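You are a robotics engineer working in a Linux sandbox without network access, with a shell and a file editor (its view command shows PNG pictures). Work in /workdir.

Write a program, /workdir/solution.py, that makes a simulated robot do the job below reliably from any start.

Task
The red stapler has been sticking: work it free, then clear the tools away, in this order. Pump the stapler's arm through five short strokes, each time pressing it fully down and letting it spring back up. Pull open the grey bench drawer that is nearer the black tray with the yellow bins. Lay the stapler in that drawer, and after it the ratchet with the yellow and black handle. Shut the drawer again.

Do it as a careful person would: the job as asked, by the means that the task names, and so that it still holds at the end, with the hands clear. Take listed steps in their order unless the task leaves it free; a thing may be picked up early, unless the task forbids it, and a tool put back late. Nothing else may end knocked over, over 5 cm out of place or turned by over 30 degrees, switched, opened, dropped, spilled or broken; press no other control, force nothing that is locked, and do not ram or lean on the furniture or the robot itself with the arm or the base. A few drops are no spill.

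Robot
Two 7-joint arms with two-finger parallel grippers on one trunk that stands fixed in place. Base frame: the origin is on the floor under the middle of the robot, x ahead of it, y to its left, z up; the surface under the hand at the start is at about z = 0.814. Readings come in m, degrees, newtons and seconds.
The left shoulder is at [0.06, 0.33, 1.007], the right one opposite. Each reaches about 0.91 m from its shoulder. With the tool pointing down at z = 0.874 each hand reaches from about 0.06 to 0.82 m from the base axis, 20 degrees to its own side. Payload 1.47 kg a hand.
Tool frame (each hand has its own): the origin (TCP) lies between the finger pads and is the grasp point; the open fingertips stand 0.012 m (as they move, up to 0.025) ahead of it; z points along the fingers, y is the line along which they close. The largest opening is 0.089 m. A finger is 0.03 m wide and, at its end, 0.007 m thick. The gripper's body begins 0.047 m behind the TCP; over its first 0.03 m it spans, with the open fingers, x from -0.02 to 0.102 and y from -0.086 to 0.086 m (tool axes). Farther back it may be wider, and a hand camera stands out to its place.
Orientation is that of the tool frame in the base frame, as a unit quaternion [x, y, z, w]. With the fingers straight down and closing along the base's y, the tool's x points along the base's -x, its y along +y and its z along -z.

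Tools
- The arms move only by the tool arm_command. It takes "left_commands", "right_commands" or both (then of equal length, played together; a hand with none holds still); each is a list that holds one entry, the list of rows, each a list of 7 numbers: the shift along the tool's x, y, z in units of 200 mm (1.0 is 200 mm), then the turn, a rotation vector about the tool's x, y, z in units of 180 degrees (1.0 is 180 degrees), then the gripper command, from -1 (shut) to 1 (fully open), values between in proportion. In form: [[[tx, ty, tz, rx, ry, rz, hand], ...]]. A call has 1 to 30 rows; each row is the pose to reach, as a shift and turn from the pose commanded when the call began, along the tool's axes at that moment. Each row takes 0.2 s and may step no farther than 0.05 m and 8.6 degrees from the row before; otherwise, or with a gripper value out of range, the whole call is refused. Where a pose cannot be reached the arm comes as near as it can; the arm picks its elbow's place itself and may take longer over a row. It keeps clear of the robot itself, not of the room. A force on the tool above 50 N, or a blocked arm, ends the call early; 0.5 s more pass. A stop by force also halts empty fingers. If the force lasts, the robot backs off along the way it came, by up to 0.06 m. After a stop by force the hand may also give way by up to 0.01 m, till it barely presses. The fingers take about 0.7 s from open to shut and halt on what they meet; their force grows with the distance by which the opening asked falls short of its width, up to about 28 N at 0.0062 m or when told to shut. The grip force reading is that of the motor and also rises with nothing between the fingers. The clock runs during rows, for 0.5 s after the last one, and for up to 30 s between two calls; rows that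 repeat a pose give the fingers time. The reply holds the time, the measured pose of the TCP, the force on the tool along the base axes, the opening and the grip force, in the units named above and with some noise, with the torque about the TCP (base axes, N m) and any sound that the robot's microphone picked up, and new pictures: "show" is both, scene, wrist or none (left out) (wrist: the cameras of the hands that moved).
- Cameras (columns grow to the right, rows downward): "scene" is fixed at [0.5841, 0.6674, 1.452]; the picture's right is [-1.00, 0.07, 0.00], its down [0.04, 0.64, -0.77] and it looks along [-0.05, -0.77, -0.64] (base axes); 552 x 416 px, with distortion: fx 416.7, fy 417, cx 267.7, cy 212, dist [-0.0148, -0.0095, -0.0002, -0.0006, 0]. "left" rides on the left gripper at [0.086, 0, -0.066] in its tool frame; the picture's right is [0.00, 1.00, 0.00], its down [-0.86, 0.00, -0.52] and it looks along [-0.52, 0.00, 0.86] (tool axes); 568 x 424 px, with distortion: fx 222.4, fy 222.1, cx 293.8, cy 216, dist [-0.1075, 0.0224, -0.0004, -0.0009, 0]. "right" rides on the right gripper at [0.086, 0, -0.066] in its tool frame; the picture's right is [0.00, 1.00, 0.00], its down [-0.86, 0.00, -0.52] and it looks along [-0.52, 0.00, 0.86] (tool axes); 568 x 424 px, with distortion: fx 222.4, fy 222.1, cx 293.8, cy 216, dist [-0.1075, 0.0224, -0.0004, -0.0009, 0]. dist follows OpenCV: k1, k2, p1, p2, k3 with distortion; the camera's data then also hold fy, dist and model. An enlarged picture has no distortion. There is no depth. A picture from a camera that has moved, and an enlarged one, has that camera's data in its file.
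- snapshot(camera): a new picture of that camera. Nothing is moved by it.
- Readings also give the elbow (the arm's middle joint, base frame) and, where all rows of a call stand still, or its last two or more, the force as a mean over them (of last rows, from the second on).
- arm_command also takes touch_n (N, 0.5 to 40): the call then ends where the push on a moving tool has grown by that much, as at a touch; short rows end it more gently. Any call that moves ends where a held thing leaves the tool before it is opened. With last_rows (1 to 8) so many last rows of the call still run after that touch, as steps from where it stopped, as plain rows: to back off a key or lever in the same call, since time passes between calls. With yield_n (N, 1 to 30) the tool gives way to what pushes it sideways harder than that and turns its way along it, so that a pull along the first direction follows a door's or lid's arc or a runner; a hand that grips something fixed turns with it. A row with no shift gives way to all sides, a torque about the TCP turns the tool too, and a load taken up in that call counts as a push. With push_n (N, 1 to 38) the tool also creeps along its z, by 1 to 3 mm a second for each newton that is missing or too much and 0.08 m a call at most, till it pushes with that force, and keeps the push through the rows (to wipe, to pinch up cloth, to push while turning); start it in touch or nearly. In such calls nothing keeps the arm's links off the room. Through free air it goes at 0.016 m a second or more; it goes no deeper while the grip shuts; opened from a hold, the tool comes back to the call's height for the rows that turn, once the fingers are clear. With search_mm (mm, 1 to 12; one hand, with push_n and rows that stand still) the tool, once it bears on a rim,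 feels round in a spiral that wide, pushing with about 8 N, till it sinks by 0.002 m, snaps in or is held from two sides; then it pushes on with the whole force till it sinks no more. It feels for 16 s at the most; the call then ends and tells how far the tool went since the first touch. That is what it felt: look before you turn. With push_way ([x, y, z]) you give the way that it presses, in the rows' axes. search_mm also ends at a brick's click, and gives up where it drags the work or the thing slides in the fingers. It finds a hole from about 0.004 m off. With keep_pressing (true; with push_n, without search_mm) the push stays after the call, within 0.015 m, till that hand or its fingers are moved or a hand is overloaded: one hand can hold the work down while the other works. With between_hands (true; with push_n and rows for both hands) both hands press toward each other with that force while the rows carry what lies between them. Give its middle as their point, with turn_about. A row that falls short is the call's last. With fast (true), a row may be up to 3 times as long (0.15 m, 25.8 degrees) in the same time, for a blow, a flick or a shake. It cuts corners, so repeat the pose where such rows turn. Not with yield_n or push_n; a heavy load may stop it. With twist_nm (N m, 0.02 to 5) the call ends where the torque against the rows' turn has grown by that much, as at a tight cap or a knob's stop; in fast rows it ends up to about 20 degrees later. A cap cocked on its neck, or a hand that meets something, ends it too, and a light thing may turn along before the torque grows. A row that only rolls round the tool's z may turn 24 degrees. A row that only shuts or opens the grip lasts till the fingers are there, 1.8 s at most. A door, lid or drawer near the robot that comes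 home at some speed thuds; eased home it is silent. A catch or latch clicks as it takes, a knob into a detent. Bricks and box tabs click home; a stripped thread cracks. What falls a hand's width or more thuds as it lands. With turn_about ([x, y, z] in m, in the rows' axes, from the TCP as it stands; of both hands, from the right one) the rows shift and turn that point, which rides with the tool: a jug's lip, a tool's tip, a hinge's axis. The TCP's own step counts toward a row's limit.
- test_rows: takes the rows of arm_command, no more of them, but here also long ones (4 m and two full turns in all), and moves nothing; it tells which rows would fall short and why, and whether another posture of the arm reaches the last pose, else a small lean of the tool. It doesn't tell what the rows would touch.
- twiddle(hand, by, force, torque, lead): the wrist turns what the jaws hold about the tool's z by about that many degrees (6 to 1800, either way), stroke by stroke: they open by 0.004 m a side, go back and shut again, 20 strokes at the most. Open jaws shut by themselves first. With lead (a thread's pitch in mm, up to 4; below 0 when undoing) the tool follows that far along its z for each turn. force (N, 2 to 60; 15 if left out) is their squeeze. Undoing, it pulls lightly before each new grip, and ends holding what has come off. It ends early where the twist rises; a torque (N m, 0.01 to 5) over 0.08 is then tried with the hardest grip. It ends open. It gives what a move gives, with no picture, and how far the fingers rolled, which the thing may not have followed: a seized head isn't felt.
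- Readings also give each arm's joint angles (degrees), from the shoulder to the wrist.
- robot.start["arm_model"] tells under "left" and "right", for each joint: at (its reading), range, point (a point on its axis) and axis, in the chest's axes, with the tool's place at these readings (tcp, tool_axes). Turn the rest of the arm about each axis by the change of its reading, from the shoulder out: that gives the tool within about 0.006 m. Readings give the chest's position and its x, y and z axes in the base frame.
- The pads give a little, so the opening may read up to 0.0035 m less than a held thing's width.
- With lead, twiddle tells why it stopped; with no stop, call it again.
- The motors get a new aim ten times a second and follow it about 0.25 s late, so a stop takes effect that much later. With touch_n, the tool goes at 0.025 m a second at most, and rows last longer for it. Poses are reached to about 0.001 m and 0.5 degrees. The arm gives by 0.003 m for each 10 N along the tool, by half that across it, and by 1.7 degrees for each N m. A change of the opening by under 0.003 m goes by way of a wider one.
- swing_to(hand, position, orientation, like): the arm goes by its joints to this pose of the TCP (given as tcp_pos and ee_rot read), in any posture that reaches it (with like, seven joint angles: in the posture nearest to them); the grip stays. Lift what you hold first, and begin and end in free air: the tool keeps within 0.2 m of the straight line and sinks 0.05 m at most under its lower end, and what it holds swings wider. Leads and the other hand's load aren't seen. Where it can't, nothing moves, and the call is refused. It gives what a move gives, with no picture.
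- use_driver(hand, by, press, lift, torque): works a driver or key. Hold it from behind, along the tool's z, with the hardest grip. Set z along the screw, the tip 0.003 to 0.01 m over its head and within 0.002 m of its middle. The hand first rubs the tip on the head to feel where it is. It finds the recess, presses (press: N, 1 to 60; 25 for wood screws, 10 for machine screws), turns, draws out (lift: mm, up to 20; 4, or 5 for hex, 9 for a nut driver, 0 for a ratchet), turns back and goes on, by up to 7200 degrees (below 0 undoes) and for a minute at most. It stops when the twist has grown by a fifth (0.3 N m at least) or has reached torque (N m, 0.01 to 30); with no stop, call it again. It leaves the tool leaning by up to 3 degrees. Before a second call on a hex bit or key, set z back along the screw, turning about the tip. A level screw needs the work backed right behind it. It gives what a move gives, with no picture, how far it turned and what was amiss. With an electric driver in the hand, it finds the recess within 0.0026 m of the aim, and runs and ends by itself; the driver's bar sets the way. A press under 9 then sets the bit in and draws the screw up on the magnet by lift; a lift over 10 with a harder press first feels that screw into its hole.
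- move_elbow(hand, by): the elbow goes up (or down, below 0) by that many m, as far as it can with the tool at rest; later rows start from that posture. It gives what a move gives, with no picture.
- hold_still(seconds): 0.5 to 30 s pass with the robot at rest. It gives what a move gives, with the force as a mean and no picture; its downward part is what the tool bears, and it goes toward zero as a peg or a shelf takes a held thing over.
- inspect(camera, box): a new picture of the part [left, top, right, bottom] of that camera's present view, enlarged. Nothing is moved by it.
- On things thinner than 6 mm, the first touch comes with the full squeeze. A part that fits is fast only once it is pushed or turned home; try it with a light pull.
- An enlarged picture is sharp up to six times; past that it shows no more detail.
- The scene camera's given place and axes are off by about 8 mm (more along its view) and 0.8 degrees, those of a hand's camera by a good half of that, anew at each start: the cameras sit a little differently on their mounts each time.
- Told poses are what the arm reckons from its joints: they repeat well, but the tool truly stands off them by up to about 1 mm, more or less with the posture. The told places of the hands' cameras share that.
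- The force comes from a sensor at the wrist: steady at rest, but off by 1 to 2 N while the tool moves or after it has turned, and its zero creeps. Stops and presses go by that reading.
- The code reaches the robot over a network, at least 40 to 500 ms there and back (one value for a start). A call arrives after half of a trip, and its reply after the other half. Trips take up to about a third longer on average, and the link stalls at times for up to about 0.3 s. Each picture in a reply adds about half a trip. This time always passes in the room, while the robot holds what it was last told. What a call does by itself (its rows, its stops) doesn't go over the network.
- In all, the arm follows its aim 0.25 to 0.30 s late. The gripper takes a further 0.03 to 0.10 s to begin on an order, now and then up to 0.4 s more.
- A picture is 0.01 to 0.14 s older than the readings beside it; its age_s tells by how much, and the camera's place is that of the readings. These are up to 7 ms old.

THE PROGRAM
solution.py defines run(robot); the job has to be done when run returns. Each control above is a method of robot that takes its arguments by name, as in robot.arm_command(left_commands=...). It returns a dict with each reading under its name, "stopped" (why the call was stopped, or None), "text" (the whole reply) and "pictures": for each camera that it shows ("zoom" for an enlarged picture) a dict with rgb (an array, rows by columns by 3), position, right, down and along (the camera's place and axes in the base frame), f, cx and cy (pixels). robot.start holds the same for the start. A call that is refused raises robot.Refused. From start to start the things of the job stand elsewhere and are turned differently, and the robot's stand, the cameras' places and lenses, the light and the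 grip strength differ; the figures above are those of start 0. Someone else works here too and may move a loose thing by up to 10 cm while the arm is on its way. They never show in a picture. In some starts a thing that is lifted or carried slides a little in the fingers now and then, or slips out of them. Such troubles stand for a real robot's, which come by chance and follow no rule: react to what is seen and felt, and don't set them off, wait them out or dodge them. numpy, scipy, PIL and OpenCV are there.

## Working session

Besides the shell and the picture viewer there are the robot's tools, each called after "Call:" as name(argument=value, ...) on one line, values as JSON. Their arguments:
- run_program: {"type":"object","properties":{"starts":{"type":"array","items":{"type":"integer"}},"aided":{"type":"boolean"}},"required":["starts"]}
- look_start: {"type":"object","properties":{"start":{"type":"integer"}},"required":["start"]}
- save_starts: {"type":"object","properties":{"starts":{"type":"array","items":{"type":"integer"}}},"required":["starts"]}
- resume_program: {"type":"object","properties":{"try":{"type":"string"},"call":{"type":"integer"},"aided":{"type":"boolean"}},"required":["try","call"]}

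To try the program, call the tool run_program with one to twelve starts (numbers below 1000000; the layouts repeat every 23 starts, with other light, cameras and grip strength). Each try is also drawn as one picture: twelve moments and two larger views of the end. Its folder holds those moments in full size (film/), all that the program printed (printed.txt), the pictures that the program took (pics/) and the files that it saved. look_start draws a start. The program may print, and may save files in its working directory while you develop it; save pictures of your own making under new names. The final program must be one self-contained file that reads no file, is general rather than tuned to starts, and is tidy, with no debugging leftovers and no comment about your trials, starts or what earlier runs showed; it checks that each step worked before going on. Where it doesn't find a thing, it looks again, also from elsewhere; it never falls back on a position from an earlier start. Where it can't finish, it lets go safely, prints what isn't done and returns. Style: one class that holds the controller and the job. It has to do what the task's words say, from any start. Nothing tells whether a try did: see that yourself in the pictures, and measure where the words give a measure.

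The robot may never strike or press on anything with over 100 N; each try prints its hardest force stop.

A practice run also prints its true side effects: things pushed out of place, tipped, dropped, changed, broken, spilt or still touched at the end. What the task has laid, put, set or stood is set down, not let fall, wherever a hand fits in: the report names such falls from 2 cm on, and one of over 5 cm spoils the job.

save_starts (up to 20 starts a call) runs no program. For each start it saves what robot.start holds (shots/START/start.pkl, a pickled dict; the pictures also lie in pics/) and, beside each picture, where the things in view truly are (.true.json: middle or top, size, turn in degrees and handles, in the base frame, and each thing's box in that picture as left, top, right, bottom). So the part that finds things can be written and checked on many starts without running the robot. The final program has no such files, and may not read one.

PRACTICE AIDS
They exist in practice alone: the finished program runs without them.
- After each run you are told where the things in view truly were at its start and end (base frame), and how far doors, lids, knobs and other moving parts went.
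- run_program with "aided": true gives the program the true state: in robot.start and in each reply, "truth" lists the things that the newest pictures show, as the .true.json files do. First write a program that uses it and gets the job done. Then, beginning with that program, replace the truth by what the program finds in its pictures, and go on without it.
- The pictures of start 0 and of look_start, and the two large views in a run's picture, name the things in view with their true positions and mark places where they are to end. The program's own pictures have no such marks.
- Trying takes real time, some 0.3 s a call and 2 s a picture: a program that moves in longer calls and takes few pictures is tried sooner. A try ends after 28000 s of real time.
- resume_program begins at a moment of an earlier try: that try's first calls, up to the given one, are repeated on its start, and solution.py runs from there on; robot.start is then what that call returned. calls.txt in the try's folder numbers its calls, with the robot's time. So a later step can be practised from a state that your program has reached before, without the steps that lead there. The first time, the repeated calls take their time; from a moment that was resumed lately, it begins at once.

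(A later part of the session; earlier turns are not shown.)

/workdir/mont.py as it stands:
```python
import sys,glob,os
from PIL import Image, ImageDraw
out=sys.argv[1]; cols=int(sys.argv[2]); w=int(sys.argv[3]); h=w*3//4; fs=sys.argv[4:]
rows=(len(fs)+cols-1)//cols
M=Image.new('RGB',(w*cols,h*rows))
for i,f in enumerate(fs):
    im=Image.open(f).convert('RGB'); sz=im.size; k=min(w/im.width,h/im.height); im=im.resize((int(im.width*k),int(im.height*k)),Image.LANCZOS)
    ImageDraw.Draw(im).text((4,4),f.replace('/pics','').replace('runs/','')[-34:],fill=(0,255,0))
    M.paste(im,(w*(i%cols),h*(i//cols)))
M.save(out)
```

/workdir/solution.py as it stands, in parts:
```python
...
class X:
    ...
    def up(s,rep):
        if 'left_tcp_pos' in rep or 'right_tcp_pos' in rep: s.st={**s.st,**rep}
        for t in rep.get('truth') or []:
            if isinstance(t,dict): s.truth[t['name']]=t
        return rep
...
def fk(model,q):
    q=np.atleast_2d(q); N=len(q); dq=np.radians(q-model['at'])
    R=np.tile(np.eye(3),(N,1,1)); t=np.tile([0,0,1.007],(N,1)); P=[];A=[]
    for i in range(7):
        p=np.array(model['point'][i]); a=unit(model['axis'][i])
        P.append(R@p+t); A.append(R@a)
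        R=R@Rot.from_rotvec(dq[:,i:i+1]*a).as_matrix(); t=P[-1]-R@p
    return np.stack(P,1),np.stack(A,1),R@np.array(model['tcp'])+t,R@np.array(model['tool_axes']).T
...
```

View /workdir/pics/a.png

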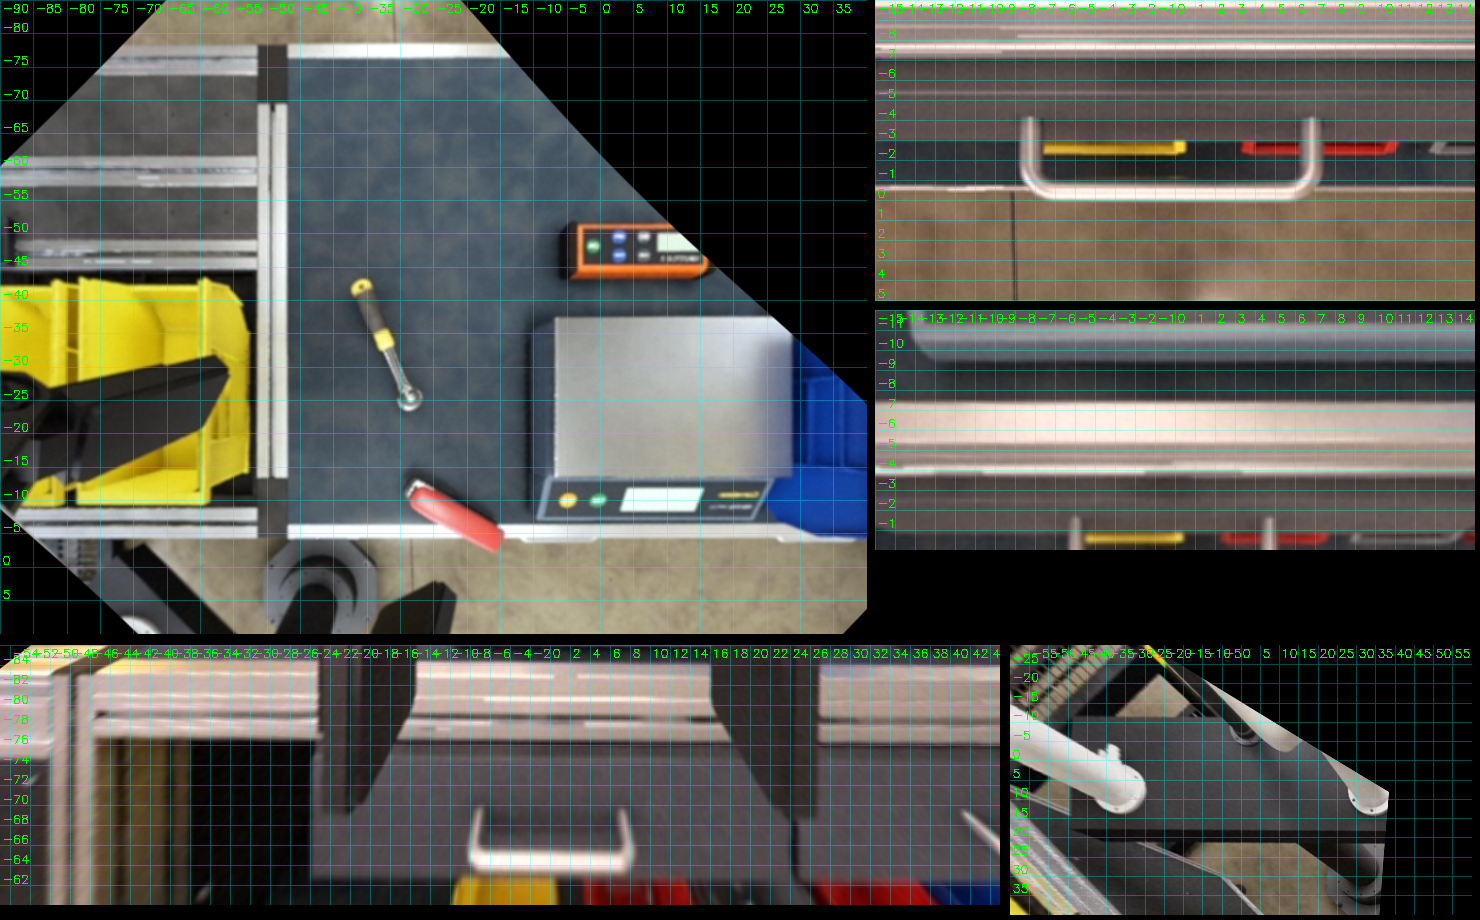

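```bash
cd /workdir
mkdir -p src; cat > src/a_head.py <<'E'
"""Pump the red stapler five times, then shut it and the ratchet away in the bench drawer.

Things on the bench are given in the bench frame: its origin is on the floor under the middle
of the shut drawer's handle, u runs along the front edge away from the yellow bins, n points
out of the bench and z up. The frame itself is found with the hand cameras at every start.
"""
import itertools
import re
from collections import namedtuple

import cv2
import numpy as np
from scipy import ndimage
from scipy.optimize import least_squares
from scipy.spatial.transform import Rotation

X, Y, UP = np.eye(3)

# The robot (m, radians).
UPPER_ARM, FOREARM = 0.2977, 0.3512
UPPER_CRANK, FORE_CRANK = np.radians([10.16, 12.75])
WRIST_OFFSET, TOOL_LENGTH, FULL_OPENING = 0.076, 0.247, 0.089
HAND_CAMERA = np.array([0.086, 0.0, -0.066])
ROBOT_PLATE = np.array([[-0.12, -0.45, 0.68], [0.18, 0.45, 0.74]])

# The bench and its fittings (bench frame); boxes are [low corner, high corner].
TOP_Z, FRONT_N = 0.826, -0.043
MAT_FRONT, MAT_BACK, MAT_SIDE = -0.063, -0.763, -0.470
SCALE = np.array([[-0.116, -0.354, TOP_Z], [0.184, -0.084, 0.900]])
FITTINGS = [
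    SCALE,
    [[-0.84, -0.40, TOP_Z], [-0.527, -0.13, 0.941]],   # yellow bins
    [[0.20, -0.38, TOP_Z], [0.42, -0.07, 0.96]],       # blue bin
    [[-1.10, -0.80, TOP_Z], [-0.86, -0.62, 1.19]],     # tablet stand
]
CARCASS = [
    [[-1.10, -0.79, 0.754], [1.20, FRONT_N, TOP_Z]],
    [[-1.10, -0.79, 0.0], [-0.25, FRONT_N, 0.76]],
    [[0.25, -0.79, 0.0], [1.20, -0.035, 0.76]],
]

# The drawer, as it stands when shut.
HANDLE_Z, HANDLE_HALF, HANDLE_THICK = 0.700, 0.070, 0.012
PANEL_OUT, PANEL_IN, PANEL_HALF, RIM_Z = -0.037, -0.056, 0.245, 0.745
FLOOR_Z, FLOOR_HALF, WIDE_OPEN = 0.649, 0.227, 0.348

Pose = namedtuple("Pose", "p R")


def unit(v):
    v = np.asarray(v, float)
    return v / np.maximum(np.linalg.norm(v, axis=-1, keepdims=True), 1e-9)


def dot(a, b):
    return np.sum(a * b, axis=-1)


def turn(axis, angle):
    """Rotation matrices about an axis, for one angle or for many (radians)."""
    vectors = np.asarray(angle, float)[..., None] * axis
    return Rotation.from_rotvec(vectors.reshape(-1, 3)).as_matrix().reshape(vectors.shape + (3,))


def wrap(angle):
    return (angle + np.pi) % (2 * np.pi) - np.pi


def combos(*values):
    """Every combination of the given values, as one array for each argument."""
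    return np.array(list(itertools.product(*values)), float).T


def box_distance(points, box):
    """Signed distance from points to an upright box."""
    beyond = np.maximum(np.subtract(box[0], points), np.subtract(points, box[1]))
    return np.linalg.norm(np.maximum(beyond, 0), axis=-1) + np.minimum(beyond.max(-1), 0)


E
cat > src/b_robot.py <<'E'
class Job:
    """The robot's controller and the job that it does."""

    class Trouble(Exception):
        """A step did not work out."""

    def __init__(self, robot):
        self.robot = robot
        self.state = dict(robot.start)
        chest = np.array(robot.start["chest position"])
        self.arms = robot.start["arm_model"]
        self.shoulder = {hand: chest + arm["point"][0] for hand, arm in self.arms.items()}
        self.opening = {hand: FULL_OPENING for hand in self.arms}
        self.mount = {hand: np.zeros(6) for hand in self.arms}
        self.bench = None
        self.drawer = 0.0

    # ------------------------------------------------------------------ frames and reach

    def to_bench(self, points):
        return (np.asarray(points, float) - self.bench.p) @ self.bench.R

    def to_base(self, points):
        return np.asarray(points, float) @ self.bench.R.T + self.bench.p

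    def posture(self, hand, poses):
        """Elbow-up postures for tool poses: joint angles, spare reach, elbow and wrist places."""
        shoulder = self.shoulder[hand]
        p, R = poses.p.reshape(-1, 1, 3), poses.R.reshape(-1, 1, 3, 3)
        z = R[..., 2]
        roll = np.radians(np.arange(-164, 165, 8.0))[None]
        offset = np.cos(roll)[..., None] * R[..., 0] - np.sin(roll)[..., None] * R[..., 1]
        wrist = p - TOOL_LENGTH * z - WRIST_OFFSET * offset - shoulder
        span = np.linalg.norm(wrist, axis=-1)
        out = unit(wrist * [1, 1, 0])

        def corner(beside, opposite):
            return np.arccos(np.clip((beside**2 + span**2 - opposite**2) / (2 * beside * span), -1, 1))

        def leaning(angle):
            return np.sin(angle)[..., None] * out + np.cos(angle)[..., None] * UP

        slope = np.arccos(wrist[..., 2] / span)
        upper = slope - corner(UPPER_ARM, FOREARM)
        fore = slope + corner(FOREARM, UPPER_ARM) + FORE_CRANK
        fore_axis, hinge, side = leaning(fore), np.cross(offset, z), np.cross(UP, out)
        twist = np.arctan2(dot(np.cross(side, hinge), fore_axis), dot(side, hinge))
        misfit = np.abs(np.arctan2(dot(fore_axis, hinge), dot(fore_axis, offset)))
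        best = np.arange(len(span)), np.argmin(misfit + 0.05 * np.abs(twist), axis=1)
        joints = np.degrees(np.stack(np.broadcast_arrays(
            np.arctan2(out[..., 1], out[..., 0]), upper - UPPER_CRANK, 0.0, fore - upper + UPPER_CRANK,
            twist, np.arccos(np.clip(dot(fore_axis, z), -1, 1)), roll), axis=-1)[best])
        sound = ((misfit[best] < 0.17) & (joints[:, 3] < 160) & (np.abs(joints[:, 4]) < 150)
                 & (joints[:, 5] > 10) & (np.linalg.norm(wrist[best][:, :2], axis=1) > 0.12))
        joints[:, ::2] *= np.sign(self.arms[hand]["axis"][0][2])
        spare = np.where(sound, UPPER_ARM + FOREARM - span[best], -1.0)
        return joints, spare, shoulder + UPPER_ARM * leaning(upper)[best], shoulder + wrist[best]

    @staticmethod
    def tip_ahead(opening):
        """How far the fingertips stand ahead of the TCP at an opening."""
        return 0.025 - 0.013 * (opening / FULL_OPENING) ** 3

    def hand_balls(self, opening):
        """Balls (x, y, z, radius) in the tool frame that cover the hand; the fingers' twelve come first."""
        tip, half = self.tip_ahead(opening), opening / 2
        fourfold = [(0.013, half + 0.0035, tip - 0.0035, 0.0035), (0.010, half + 0.007, tip - 0.017, 0.007),
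                    (0.006, half + 0.008, tip - 0.045, 0.011), (0.014, 0.042, -0.057, 0.011)]
        twofold = [(0, 0.044 + 0.83 * half, tip - 0.066 - 0.2 * half, 0.009), (0, 0.016, -0.073, 0.030),
                   (0, 0.022, -0.115, 0.036)]
        single = [(-0.040, 0, -0.100, 0.028), (0.092, 0, -0.082, 0.023), (0.060, 0, -0.105, 0.012),
                  (0, 0, -0.165, 0.054), (0, 0, -0.220, 0.044), (0, 0, -0.265, 0.046)]
        return np.array([(a * x, b * y, z, r) for x, y, z, r in fourfold for a in (-1, 1) for b in (-1, 1)]
                        + [(x, b * y, z, r) for x, y, z, r in twofold for b in (-1, 1)] + single)

    @staticmethod
    def drawer_walls(out):
        return [[[-PANEL_HALF, out + PANEL_IN, 0.62], [PANEL_HALF, out + PANEL_OUT, RIM_Z]],
                [[-FLOOR_HALF - 0.01, -0.5, 0.62], [-FLOOR_HALF, out + PANEL_IN, RIM_Z - 0.005]],
                [[FLOOR_HALF, -0.5, 0.62], [FLOOR_HALF + 0.01, out + PANEL_IN, RIM_Z - 0.005]]]

    def assess(self, hand, poses, opening, drawer=None):
        """For tool poses: joint angles, spare reach, and the room between the arm and the furniture."""
        joints, spare, elbow, wrist = self.posture(hand, poses)
        balls = self.hand_balls(opening)
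        centres = poses.p.reshape(-1, 1, 3) + balls[:, :3] @ poses.R.reshape(-1, 3, 3).transpose(0, 2, 1)
        forearm = wrist[:, None] + np.linspace(0, 1, 4)[:, None] * (elbow - wrist)[:, None]
        centres = np.concatenate([centres, forearm], axis=1)
        gaps = box_distance(centres, ROBOT_PLATE)
        local = self.to_bench(centres)
        for box in FITTINGS + CARCASS[1:] + self.drawer_walls(self.drawer if drawer is None else drawer):
            gaps = np.minimum(gaps, box_distance(local, box))
        over_top = box_distance(local, CARCASS[0])
        over_top[:, :12] += np.where(local[:, :12, 2] > TOP_Z, 0.03, 0.0)   # the fingers work on the top
        room = (np.minimum(gaps, over_top) - np.r_[balls[:, 3], 0.075, 0.075, 0.075, 0.06]).min(1)
        return joints, spare, room

    # ------------------------------------------------------------------ moving

    def call(self, control, **arguments):
        reply = getattr(self.robot, control)(**arguments)
        self.state.update(reply)
        return reply

    def pose(self, hand):
        return Pose(np.array(self.state[hand + "_tcp_pos"], float),
                    Rotation.from_quat(self.state[hand + "_ee_rot"]).as_matrix())

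    def width(self, hand):
        return self.state[hand + "_grip_width"]

    def force(self, hand):
        return np.array(self.state[hand + "_force"], float)

    def follow(self, hand, poses, **options):
        """Send tool poses as rows, one each, till they are done or a call is stopped."""
        grip = float(np.clip(2 * self.opening[hand] / FULL_OPENING - 1, -1, 1))
        poses = list(poses)
        while True:
            here = self.pose(hand)
            poses = self.line(here, poses[0], 0.045)[:-1][:20] + poses
            rows = [[*((pose.p - here.p) @ here.R / 0.2).tolist(),
                     *(Rotation.from_matrix(here.R.T @ pose.R).as_rotvec() / np.pi).tolist(), grip]
                    for pose in poses[:30]]
            rows = list(itertools.takewhile(lambda row: np.linalg.norm(row[3:6]) < 0.9, rows))
            reply = self.call("arm_command", **{hand + "_commands": [rows]}, **options)
            poses = poses[len(rows):]
            if reply["stopped"] or not poses:
                return reply

    @staticmethod
    def line(start, end, step):
        """Evenly spaced poses after start, up to end."""
        swivel = Rotation.from_matrix(end.R @ start.R.T).as_rotvec()
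        count = int(max(np.linalg.norm(end.p - start.p) / step, np.linalg.norm(swivel) / np.radians(8))) + 1
        return [Pose(start.p + part * (end.p - start.p), turn(swivel, part) @ start.R)
                for part in np.arange(1, count + 1) / count]

    def move(self, hand, goal, step=0.03, **options):
        return self.follow(hand, self.line(self.pose(hand), goal, step), **options)

    def shift(self, hand, by, step=0.03, **options):
        here = self.pose(hand)
        return self.move(hand, Pose(here.p + by, here.R), step, **options)

    def set_fingers(self, hand, opening):
        self.opening[hand] = opening
        return self.follow(hand, [self.pose(hand)] * 2)

    def is_at(self, hand, goal, within=0.006):
        here = self.pose(hand)
        return (np.linalg.norm(here.p - goal.p) < within
                and Rotation.from_matrix(here.R @ goal.R.T).magnitude() < np.radians(3))

    def passable(self, hand, poses, room_needed):
        """Whether the arm can run through these poses in one posture, clear of the furniture."""
        joints, spare, room = self.assess(hand, Pose(*map(np.array, zip(*poses))), self.opening[hand])
        joints = np.vstack([self.state[hand + "_joint angles"], joints])
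        return spare.min() > 0 and room.min() > room_needed and np.abs(np.diff(joints, axis=0)).max() < 50

    def swing(self, hand, goal):
        self.call("swing_to", hand=hand, position=goal.p.tolist(), like=self.posture(hand, goal)[0][0].tolist(),
                  orientation=Rotation.from_matrix(goal.R).as_quat().tolist())

    def aloft(self, hand, pose, height):
        """The pose raised to a height, and drawn in toward the shoulder as far as reach asks."""
        inward = unit((self.shoulder[hand] - pose.p) * [1, 1, 0])
        places = pose.p + max(height - pose.p[2], 0) * UP + np.arange(0, 0.2, 0.01)[:, None] * inward
        return Pose(places[np.argmax(self.posture(hand, Pose(places, pose.R))[1] > 0.002)], pose.R)

    def travel(self, hand, goal):
        """Take the empty hand to a pose: straight over the tools where it can, else by a high swing."""
        here = self.pose(hand)
        low = TOP_Z + 0.10 if np.linalg.norm((goal.p - here.p)[:2]) > 0.02 else 0.0
        corners = [here, self.aloft(hand, here, low), self.aloft(hand, goal, low), goal]
        poses = [pose for a, b in zip(corners, corners[1:]) for pose in self.line(a, b, 0.035)]
        if self.bench is not None and self.passable(hand, poses, 0.004):
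            self.follow(hand, poses)
        else:
            high = TOP_Z + 0.21
            if here.p[2] < high:
                self.move(hand, self.aloft(hand, here, TOP_Z + 0.10))
                self.move(hand, self.aloft(hand, here, high))
            self.swing(hand, self.aloft(hand, goal, high))
            if goal.p[2] < high:
                self.move(hand, self.aloft(hand, goal, TOP_Z + 0.10))
                self.move(hand, goal)
        if not self.is_at(hand, goal) and not self.state["stopped"]:
            self.move(hand, goal)
        if not self.is_at(hand, goal, 0.012):
            raise self.Trouble(f"the {hand} hand did not get where it was sent")

    def park(self, hand):
        side = np.sign(self.shoulder[hand][1])
        self.travel(hand, Pose(self.shoulder[hand] + [0.27, 0.19 * side, 0.10],
                               turn(UP, 0.6 * side) @ turn(X, np.pi)))

    # ------------------------------------------------------------------ pictures

    @staticmethod
    def camera_pose(target, distance, heading, slant, roll):
        """Tool poses that put a point in the part of the hand camera's view that the fingers leave free."""
        sight = turn(UP, heading) @ turn(Y, -slant) @ turn(UP, roll) @ turn(X, np.pi)
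        R = sight @ turn(Y, np.radians(17))
        return Pose(target - np.asarray(distance)[..., None] * sight[..., 2] - R @ HAND_CAMERA, R)

    def look_at(self, hand, target, distance, slant=0.0, roll=0.0, veer=0.0):
        """Take a picture of a bench point from as near to the asked view (degrees) as the arm allows."""
        target = self.to_base(target)
        away = target - self.shoulder[hand]
        slants, rolls, veers, ranges = combos(range(-20, 61, 5), range(-90, 91, 15), (0, veer / 2, veer),
                                              distance * np.array([0.85, 1, 1.2, 1.5]))
        poses = self.camera_pose(target, ranges, np.arctan2(away[1], away[0]) + np.radians(veers),
                                 np.radians(slants), np.radians(rolls))
        _, spare, room = self.assess(hand, poses, FULL_OPENING)
        cost = (np.abs(slants - slant) + 0.4 * np.abs(rolls - roll) + 0.4 * np.abs(veers - veer)
                + 60 * np.abs(ranges / distance - 1))
        cost[(spare < 0.01) | (room < 0.03) | (poses.p[:, 2] < TOP_Z + 0.10)] = np.inf
        if np.isinf(cost.min()):
            raise self.Trouble("no place to look from")
        self.travel(hand, Pose(poses.p[cost.argmin()], poses.R[cost.argmin()]))
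        if self.opening[hand] < FULL_OPENING:
            self.set_fingers(hand, FULL_OPENING)
        return self.picture(hand)

    def picture(self, hand):
        """A hand camera's picture, with the tool's pose and a mask of what the hand leaves in view."""
        view = dict(self.call("snapshot", camera=hand)["pictures"][hand], hand=hand)
        return view

E
cat > t2.py <<'E'
exec(open('src/a_head.py').read()+open('src/b_robot.py').read())
import pickle,time, lib_explore as le
class Rb: start=pickle.load(open('shots/0/start.pkl','rb'))
j=Job(Rb); rng=np.random.default_rng(0)
for h in ('left','right'):
    q=rng.uniform([-60,-20,0,30,-120,15,-160],[60,70,0,130,120,110,160],(5000,7))
    _,_,p,R=le.fk(j.arms[h],q); t=time.time()
    q2,sp,el,wr=j.posture(h,Pose(p,R)); print(time.time()-t,(sp>0).mean(),np.percentile(np.abs(q2-q)[sp>0],[50,95],axis=0).round(1))
E
python3 t2.py
cat > devlog.py <<'E'

import pickle
class Dev(Job):
    n=0
    def call(self, control, **a):
        r=super().call(control, **a)
        for t in r.get('truth') or []: self.truth[t['name']]=t
        return r
    def picture(self,hand):
        v=super().picture(hand)
        pickle.dump({'pic':v,'truth':dict(self.truth),'pose':tuple(self.pose(hand)),'width':self.width(hand),'tag':self.tag},open(f'v_{self.n:02d}.pkl','wb')); self.n+=1
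        return v
def run(robot):
    j=Dev(robot); j.truth={t['name']:t for t in robot.start['truth']}; T=j.truth
    j.tag='first'
    j.park('left')
    j.travel('right',j.camera_pose(np.array([0.70,-0.28,TOP_Z]),0.48,0.0,np.radians(10),0.0)); j.picture('right')
    d=T['right bench drawer']; n=unit(d['axis']); j.bench=Pose(np.array(d['handles'][0])*[1,1,0],np.column_stack([np.cross(n,UP),n,UP]))
    j.tag='survey'
    j.look_at('right',[-0.33,-0.33,TOP_Z],0.42,0,-70)
    j.look_at('right',[-0.36,-0.16,TOP_Z],0.24,0,0)
    j.look_at('right',[-0.2,-0.05,TOP_Z],0.36,10,70)
    j.tag='handle'
    j.look_at('right',[0,0.04,HANDLE_Z],0.38,10,0)
    j.tag='ratchet'
    j.look_at('right',j.to_bench(T['ratchet']['centre']),0.26)
    j.tag='stapler'
    j.look_at('right',j.to_bench(T['stapler']['centre']),0.26)
    j.look_at('right',j.to_bench(T['stapler']['centre']),0.24,35,-45,70)
    j.look_at('right',j.to_bench(T['stapler']['centre']),0.24,35,45,-70)
E
cat src/a_head.py src/b_robot.py devlog.py > solution.py
```

```text
0.1438276767730713 0.9702 [[0.1 0.1 0.  0.4 0.7 0.1 2. ]
 [0.6 0.4 0.  1.3 2.9 0.3 3.8]]
0.09231281280517578 0.9684 [[0.1 0.1 0.  0.4 0.7 0.1 2. ]
 [0.6 0.5 0.  1.4 2.9 0.3 3.8]]
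```

Call:
run_program(starts=[2,5,10,13,20,21], aided=true)

```text
start 2: the program ran to its end; ended at 48 s after 23 calls; force stops 0; side effects: none; picture: runs/005_start2/film.png
truly, at the start (base frame, m): stapler arm middle [0.764, -0.137, 0.867], turned to -0.0 degrees (shut 0.0, open 9.0); right bench drawer middle [0.981, -0.018, 0.679], slid to 0.0 (shut 0.0, open 0.36); stapler middle [0.763, -0.136, 0.842], turned -15.0 degrees; ratchet middle [0.627, -0.28, 0.842], turned 147.0 degrees
truly, at the end (base frame, m): stapler arm middle [0.764, -0.137, 0.867], turned to -0.0 degrees (shut 0.0, open 9.0); right bench drawer middle [0.981, -0.018, 0.679], slid to 0.0 (shut 0.0, open 0.36); stapler middle [0.763, -0.136, 0.842], turned -15.0 degrees; ratchet middle [0.627, -0.28, 0.842], turned 147.0 degrees; tare key middle [0.864, -0.016, 0.869], slid to -0.0 (shut 0.0, open 0.002); scale power key middle [0.893, 0.013, 0.869], slid to -0.0 (shut 0.0, open 0.002); parts scale middle [1.018, -0.007, 0.863], turned -135.0 degrees; parts bin middle [0.603, -0.486, 0.877], turned -135.0 degrees
truly, parts that move: stapler arm turns from 0 (shut) to 9 (open) degrees: -0 at the start, -0 to -0 on the way, -0 at the end; right bench drawer slides from 0 (shut) to 360 (open) mm: 0 at the start, 0 to 0 on the way, 0 at the end; tare key slides from 0 (shut) to 2 (open) mm: -0 at the start, -0 to -0 on the way, -0 at the end; scale power key slides from 0 (shut) to 2 (open) mm: -0 at the start, -0 to -0 on the way, -0 at the end; remote power key slides from 0 (shut) to 2 (open) mm: -0 at the start, -0 to -0 on the way, -0 at the end; down key slides from 0 (shut) to 2 (open) mm: -0 at the start, -0 to -0 on the way, -0 at the end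; lift key slides from 0 (shut) to 2 (open) mm: -0 at the start, -0 to -0 on the way, -0 at the end; come key slides from 0 (shut) to 2 (open) mm: -0 at the start, -0 to -0 on the way, -0 at the end

start 5: the program ran to its end; ended at 34 s after 19 calls; force stops 0; side effects: none; picture: runs/005_start5/film.png
truly, at the start (base frame, m): stapler arm middle [0.631, -0.367, 0.867], turned to -0.0 degrees (shut 0.0, open 9.0); right bench drawer middle [0.91, -0.088, 0.679], slid to 0.0 (shut 0.0, open 0.36); stapler middle [0.632, -0.366, 0.842], turned -122.0 degrees; ratchet middle [0.757, -0.467, 0.842], turned 146.0 degrees; parts bin middle [0.414, -0.674, 0.877], turned -134.0 degrees; parts bin middle [0.533, -0.556, 0.877], turned -135.0 degrees
truly, at the end (base frame, m): stapler arm middle [0.631, -0.367, 0.867], turned to -0.0 degrees (shut 0.0, open 9.0); right bench drawer middle [0.91, -0.088, 0.679], slid to 0.0 (shut 0.0, open 0.36); stapler middle [0.632, -0.366, 0.842], turned -122.0 degrees; ratchet middle [0.757, -0.467, 0.842], turned 146.0 degrees; parts bin middle [0.533, -0.556, 0.877], turned -135.0 degrees; tare key middle [0.794, -0.086, 0.869], slid to -0.0 (shut 0.0, open 0.002); scale power key middle [0.822, -0.058, 0.869], slid to -0.0 (shut 0.0, open 0.002); parts bin middle [0.414, -0.674, 0.877], turned -134.0 degrees; parts scale middle [0.948, -0.078, 0.863], turned -135.0 degrees
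truly, parts that move: stapler arm turns from 0 (shut) to 9 (open) degrees: -0 at the start, -0 to -0 on the way, -0 at the end; right bench drawer slides from 0 (shut) to 360 (open) mm: 0 at the start, 0 to 0 on the way, 0 at the end; tare key slides from 0 (shut) to 2 (open) mm: -0 at the start, -0 to -0 on the way, -0 at the end; scale power key slides from 0 (shut) to 2 (open) mm: -0 at the start, -0 to -0 on the way, -0 at the end

start 10: the program ran to its end; ended at 34 s after 19 calls; force stops 0; side effects: none; picture: runs/005_start10/film.png
truly, at the start (base frame, m): stapler arm middle [0.836, -0.107, 0.867], turned to -0.0 degrees (shut 0.0, open 9.0); right bench drawer middle [0.706, 0.181, 0.679], slid to 0.0 (shut 0.0, open 0.36); stapler middle [0.835, -0.108, 0.842], turned 40.0 degrees; ratchet middle [0.695, -0.261, 0.842], turned -34.0 degrees; scale power key middle [0.622, 0.14, 0.869], slid to -0.0 (shut 0.0, open 0.002); tare key middle [0.622, 0.1, 0.869], slid to -0.0 (shut 0.0, open 0.002)
truly, at the end (base frame, m): stapler arm middle [0.836, -0.107, 0.867], turned to -0.0 degrees (shut 0.0, open 9.0); right bench drawer middle [0.706, 0.181, 0.679], slid to 0.0 (shut 0.0, open 0.36); stapler middle [0.835, -0.108, 0.842], turned 40.0 degrees; ratchet middle [0.695, -0.261, 0.842], turned -34.0 degrees; tare key middle [0.622, 0.1, 0.869], slid to -0.0 (shut 0.0, open 0.002); scale power key middle [0.622, 0.14, 0.869], slid to -0.0 (shut 0.0, open 0.002); remote power key middle [0.924, 0.11, 0.854], slid to -0.0 (shut 0.0, open 0.002); parts scale middle [0.725, 0.215, 0.863], turned -90.0 degrees; shuttle remote middle [0.924, 0.198, 0.841], turned -90.0 degrees; parts bin middle [0.77, -0.417, 0.877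], turned -90.0 degrees; nut middle [0.63, 0.623, 0.844], turned 25.0 degrees; bolt middle [0.658, 0.457, 0.839], turned 66.0 degrees; nut middle [0.664, 0.604, 0.844], turned -90.0 degrees; nut middle [0.658, 0.632, 0.844], turned 2.0 degrees; nut middle [0.652, 0.665, 0.844], turned -21.0 degrees; steel parts dish middle [0.66, 0.635, 0.847], turned -90.0 degrees
truly, parts that move: stapler arm turns from 0 (shut) to 9 (open) degrees: -0 at the start, -0 to -0 on the way, -0 at the end; right bench drawer slides from 0 (shut) to 360 (open) mm: 0 at the start, 0 to 0 on the way, 0 at the end; scale power key slides from 0 (shut) to 2 (open) mm: -0 at the start, -0 to -0 on the way, -0 at the end; tare key slides from 0 (shut) to 2 (open) mm: -0 at the start, -0 to -0 on the way, -0 at the end; remote power key slides from 0 (shut) to 2 (open) mm: -0 at the start, -0 to -0 on the way, -0 at the end; down key slides from 0 (shut) to 2 (open) mm: -0 at the start, -0 to -0 on the way, -0 at the end; lift key slides from 0 (shut) to 2 (open) mm: -0 at the start, -0 to -0 on the way, -0 at the end; come key slides from 0 (shut) to 2 (open) mm: -0 at the start, -0 to -0 on the way, -0 at the end

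start 13: the program ran to its end; ended at 39 s after 21 calls; force stops 0; side effects: none; picture: runs/005_start13/film.png
truly, at the start (base frame, m): stapler arm middle [0.735, -0.428, 0.867], turned to -0.0 degrees (shut 0.0, open 9.0); right bench drawer middle [0.627, -0.23, 0.679], slid to 0.0 (shut 0.0, open 0.36); stapler middle [0.736, -0.428, 0.842], turned -158.0 degrees; ratchet middle [0.721, -0.71, 0.842], turned 86.0 degrees; scale power key middle [0.539, -0.2, 0.869], slid to -0.0 (shut 0.0, open 0.002); tare key middle [0.511, -0.228, 0.869], slid to -0.0 (shut 0.0, open 0.002); parts bin middle [0.25, -0.698, 0.877], turned -135.0 degrees
truly, at the end (base frame, m): stapler arm middle [0.735, -0.428, 0.867], turned to -0.0 degrees (shut 0.0, open 9.0); right bench drawer middle [0.627, -0.23, 0.679], slid to 0.0 (shut 0.0, open 0.36); stapler middle [0.736, -0.428, 0.842], turned -158.0 degrees; ratchet middle [0.721, -0.71, 0.842], turned 86.0 degrees; parts scale middle [0.665, -0.219, 0.863], turned -135.0 degrees; scale power key middle [0.539, -0.2, 0.869], slid to -0.0 (shut 0.0, open 0.002); tare key middle [0.511, -0.228, 0.869], slid to -0.0 (shut 0.0, open 0.002); bolt middle [0.858, -0.117, 0.839], turned 133.0 degrees; bolt stock bin middle [0.835, -0.036, 0.889], turned 45.0 degrees; bolt middle [0.806, -0.032, 0.839], turned -134.0 degrees; bolt middle [0.788, 0.0, 0.839], turned 21.0 degrees; spanner middle [0.633, -0.094, 0.653], turned -132.0 degrees; bolt middle [0.842, 0.016, 0.839], turned 139.0 degrees; pick card middle [1.008, -0.208, 0.826], turned 48.0 degrees; come key middle [0.938, -0.541, 0.854], slid to -0.0 (shut 0.0, open 0.002); down key middle [0.914, -0.566, 0.854], slid to -0.0 (shut 0.0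, open 0.002)
truly, parts that move: stapler arm turns from 0 (shut) to 9 (open) degrees: -0 at the start, -0 to -0 on the way, -0 at the end; right bench drawer slides from 0 (shut) to 360 (open) mm: 0 at the start, 0 to 0 on the way, 0 at the end; scale power key slides from 0 (shut) to 2 (open) mm: -0 at the start, -0 to -0 on the way, -0 at the end; tare key slides from 0 (shut) to 2 (open) mm: -0 at the start, -0 to -0 on the way, -0 at the end; remote power key slides from 0 (shut) to 2 (open) mm: -0 at the start, -0 to -0 on the way, -0 at the end; down key slides from 0 (shut) to 2 (open) mm: -0 at the start, -0 to -0 on the way, -0 at the end; lift key slides from 0 (shut) to 2 (open) mm: -0 at the start, -0 to -0 on the way, -0 at the end; come key slides from 0 (shut) to 2 (open) mm: -0 at the start, -0 to -0 on the way, -0 at the end

start 20: the program ran to its end; ended at 36 s after 19 calls; force stops 0; side effects: none; picture: runs/005_start20/film.png
truly, at the start (base frame, m): stapler arm middle [0.882, -0.09, 0.867], turned to -0.0 degrees (shut 0.0, open 9.0); right bench drawer middle [0.706, 0.081, 0.679], slid to 0.0 (shut 0.0, open 0.36); stapler middle [0.883, -0.09, 0.842], turned 171.0 degrees; ratchet middle [0.805, -0.188, 0.842], turned -10.0 degrees; scale power key middle [0.622, 0.04, 0.869], slid to -0.0 (shut 0.0, open 0.002); tare key middle [0.622, 0.0, 0.869], slid to -0.0 (shut 0.0, open 0.002); parts scale middle [0.725, 0.115, 0.863], turned -90.0 degrees
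truly, at the end (base frame, m): stapler arm middle [0.882, -0.09, 0.867], turned to -0.0 degrees (shut 0.0, open 9.0); right bench drawer middle [0.706, 0.081, 0.679], slid to 0.0 (shut 0.0, open 0.36); stapler middle [0.883, -0.09, 0.842], turned 171.0 degrees; ratchet middle [0.805, -0.188, 0.842], turned -10.0 degrees; tare key middle [0.622, 0.0, 0.869], slid to -0.0 (shut 0.0, open 0.002); parts scale middle [0.725, 0.115, 0.863], turned -90.0 degrees; scale power key middle [0.622, 0.04, 0.869], slid to -0.0 (shut 0.0, open 0.002); shuttle remote middle [1.111, 0.098, 0.841], turned -90.0 degrees; cross screwdriver middle [0.685, 0.171, 0.664], turned -93.0 degrees; nut middle [0.63, 0.523, 0.844], turned 25.0 degrees; print key middle [0.655, 0.655, 0.901], slid to -0.0 (shut 0.0, open 0.002); nut middle [0.652, 0.565, 0.844], turned -21.0 degrees; nut middle [0.658, 0.532, 0.844], turned 2.0 degrees; spanner middle [0.615, 0.181, 0.653], turned -87.0 degrees; steel parts dish middle [0.66, 0.535, 0.847], turned -90.0 degrees; bolt stock bin middle [0.716, 0.365, 0.889], turned 90.0 degrees
truly, parts that move: stapler arm turns from 0 (shut) to 9 (open) degrees: -0 at the start, -0 to -0 on the way, -0 at the end; right bench drawer slides from 0 (shut) to 360 (open) mm: 0 at the start, 0 to 0 on the way, 0 at the end; scale power key slides from 0 (shut) to 2 (open) mm: -0 at the start, -0 to -0 on the way, -0 at the end; tare key slides from 0 (shut) to 2 (open) mm: -0 at the start, -0 to -0 on the way, -0 at the end; print key slides from 0 (shut) to 2 (open) mm: -0 at the start, -0 to -0 on the way, -0 at the end; printer power key slides from 0 (shut) to 2 (open) mm: -0 at the start, -0 to -0 on the way, -0 at the end

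start 21: the program ran to its end; ended at 33 s after 19 calls; force stops 0; side effects: none; picture: runs/005_start21/film.png
truly, at the start (base frame, m): stapler arm middle [0.805, -0.231, 0.867], turned to -0.0 degrees (shut 0.0, open 9.0); right bench drawer middle [0.945, 0.018, 0.679], slid to 0.0 (shut 0.0, open 0.36); stapler middle [0.806, -0.232, 0.842], turned 128.0 degrees; ratchet middle [0.557, -0.187, 0.842], turned -134.0 degrees; parts bin middle [0.449, -0.568, 0.877], turned -134.0 degrees; parts bin middle [0.568, -0.45, 0.877], turned -135.0 degrees
truly, at the end (base frame, m): stapler arm middle [0.805, -0.231, 0.867], turned to -0.0 degrees (shut 0.0, open 9.0); right bench drawer middle [0.945, 0.018, 0.679], slid to 0.0 (shut 0.0, open 0.36); stapler middle [0.806, -0.232, 0.842], turned 128.0 degrees; ratchet middle [0.557, -0.187, 0.842], turned -134.0 degrees; tare key middle [0.829, 0.02, 0.869], slid to -0.0 (shut 0.0, open 0.002); scale power key middle [0.857, 0.048, 0.869], slid to -0.0 (shut 0.0, open 0.002); parts scale middle [0.983, 0.028, 0.863], turned -135.0 degrees; down key middle [1.01, -0.273, 0.854], slid to -0.0 (shut 0.0, open 0.002); remote power key middle [0.994, -0.307, 0.854], slid to -0.0 (shut 0.0, open 0.002); parts bin middle [0.568, -0.45, 0.877], turned -135.0 degrees; lift key middle [1.028, -0.291, 0.854], slid to -0.0 (shut 0.0, open 0.002); shuttle remote middle [1.056, -0.245, 0.841], turned -135.0 degrees
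truly, parts that move: stapler arm turns from 0 (shut) to 9 (open) degrees: -0 at the start, -0 to -0 on the way, -0 at the end; right bench drawer slides from 0 (shut) to 360 (open) mm: 0 at the start, 0 to 0 on the way, 0 at the end; tare key slides from 0 (shut) to 2 (open) mm: -0 at the start, -0 to -0 on the way, -0 at the end; remote power key slides from 0 (shut) to 2 (open) mm: -0 at the start, -0 to -0 on the way, -0 at the end; down key slides from 0 (shut) to 2 (open) mm: -0 at the start, -0 to -0 on the way, -0 at the end; lift key slides from 0 (shut) to 2 (open) mm: -0 at the start, -0 to -0 on the way, -0 at the end; come key slides from 0 (shut) to 2 (open) mm: -0 at the start, -0 to -0 on the way, -0 at the end; scale power key slides from 0 (shut) to 2 (open) mm: -0 at the start, -0 to -0 on the way, -0 at the end
```

```bash
cd /workdir; ls runs
```

```text
003_start0
004_start0
005_start10
005_start13
005_start2
005_start20
005_start21
005_start5
```

```bash
cd /workdir; python3 mont.py pics/a.png 5 380 $(for s in 2 5 10 13 20 21; do ls runs/005_start$s/pics/*_right.png | sed -n '2p;3p;4p;6p;9p'; done)
```

```text
(no output)
```

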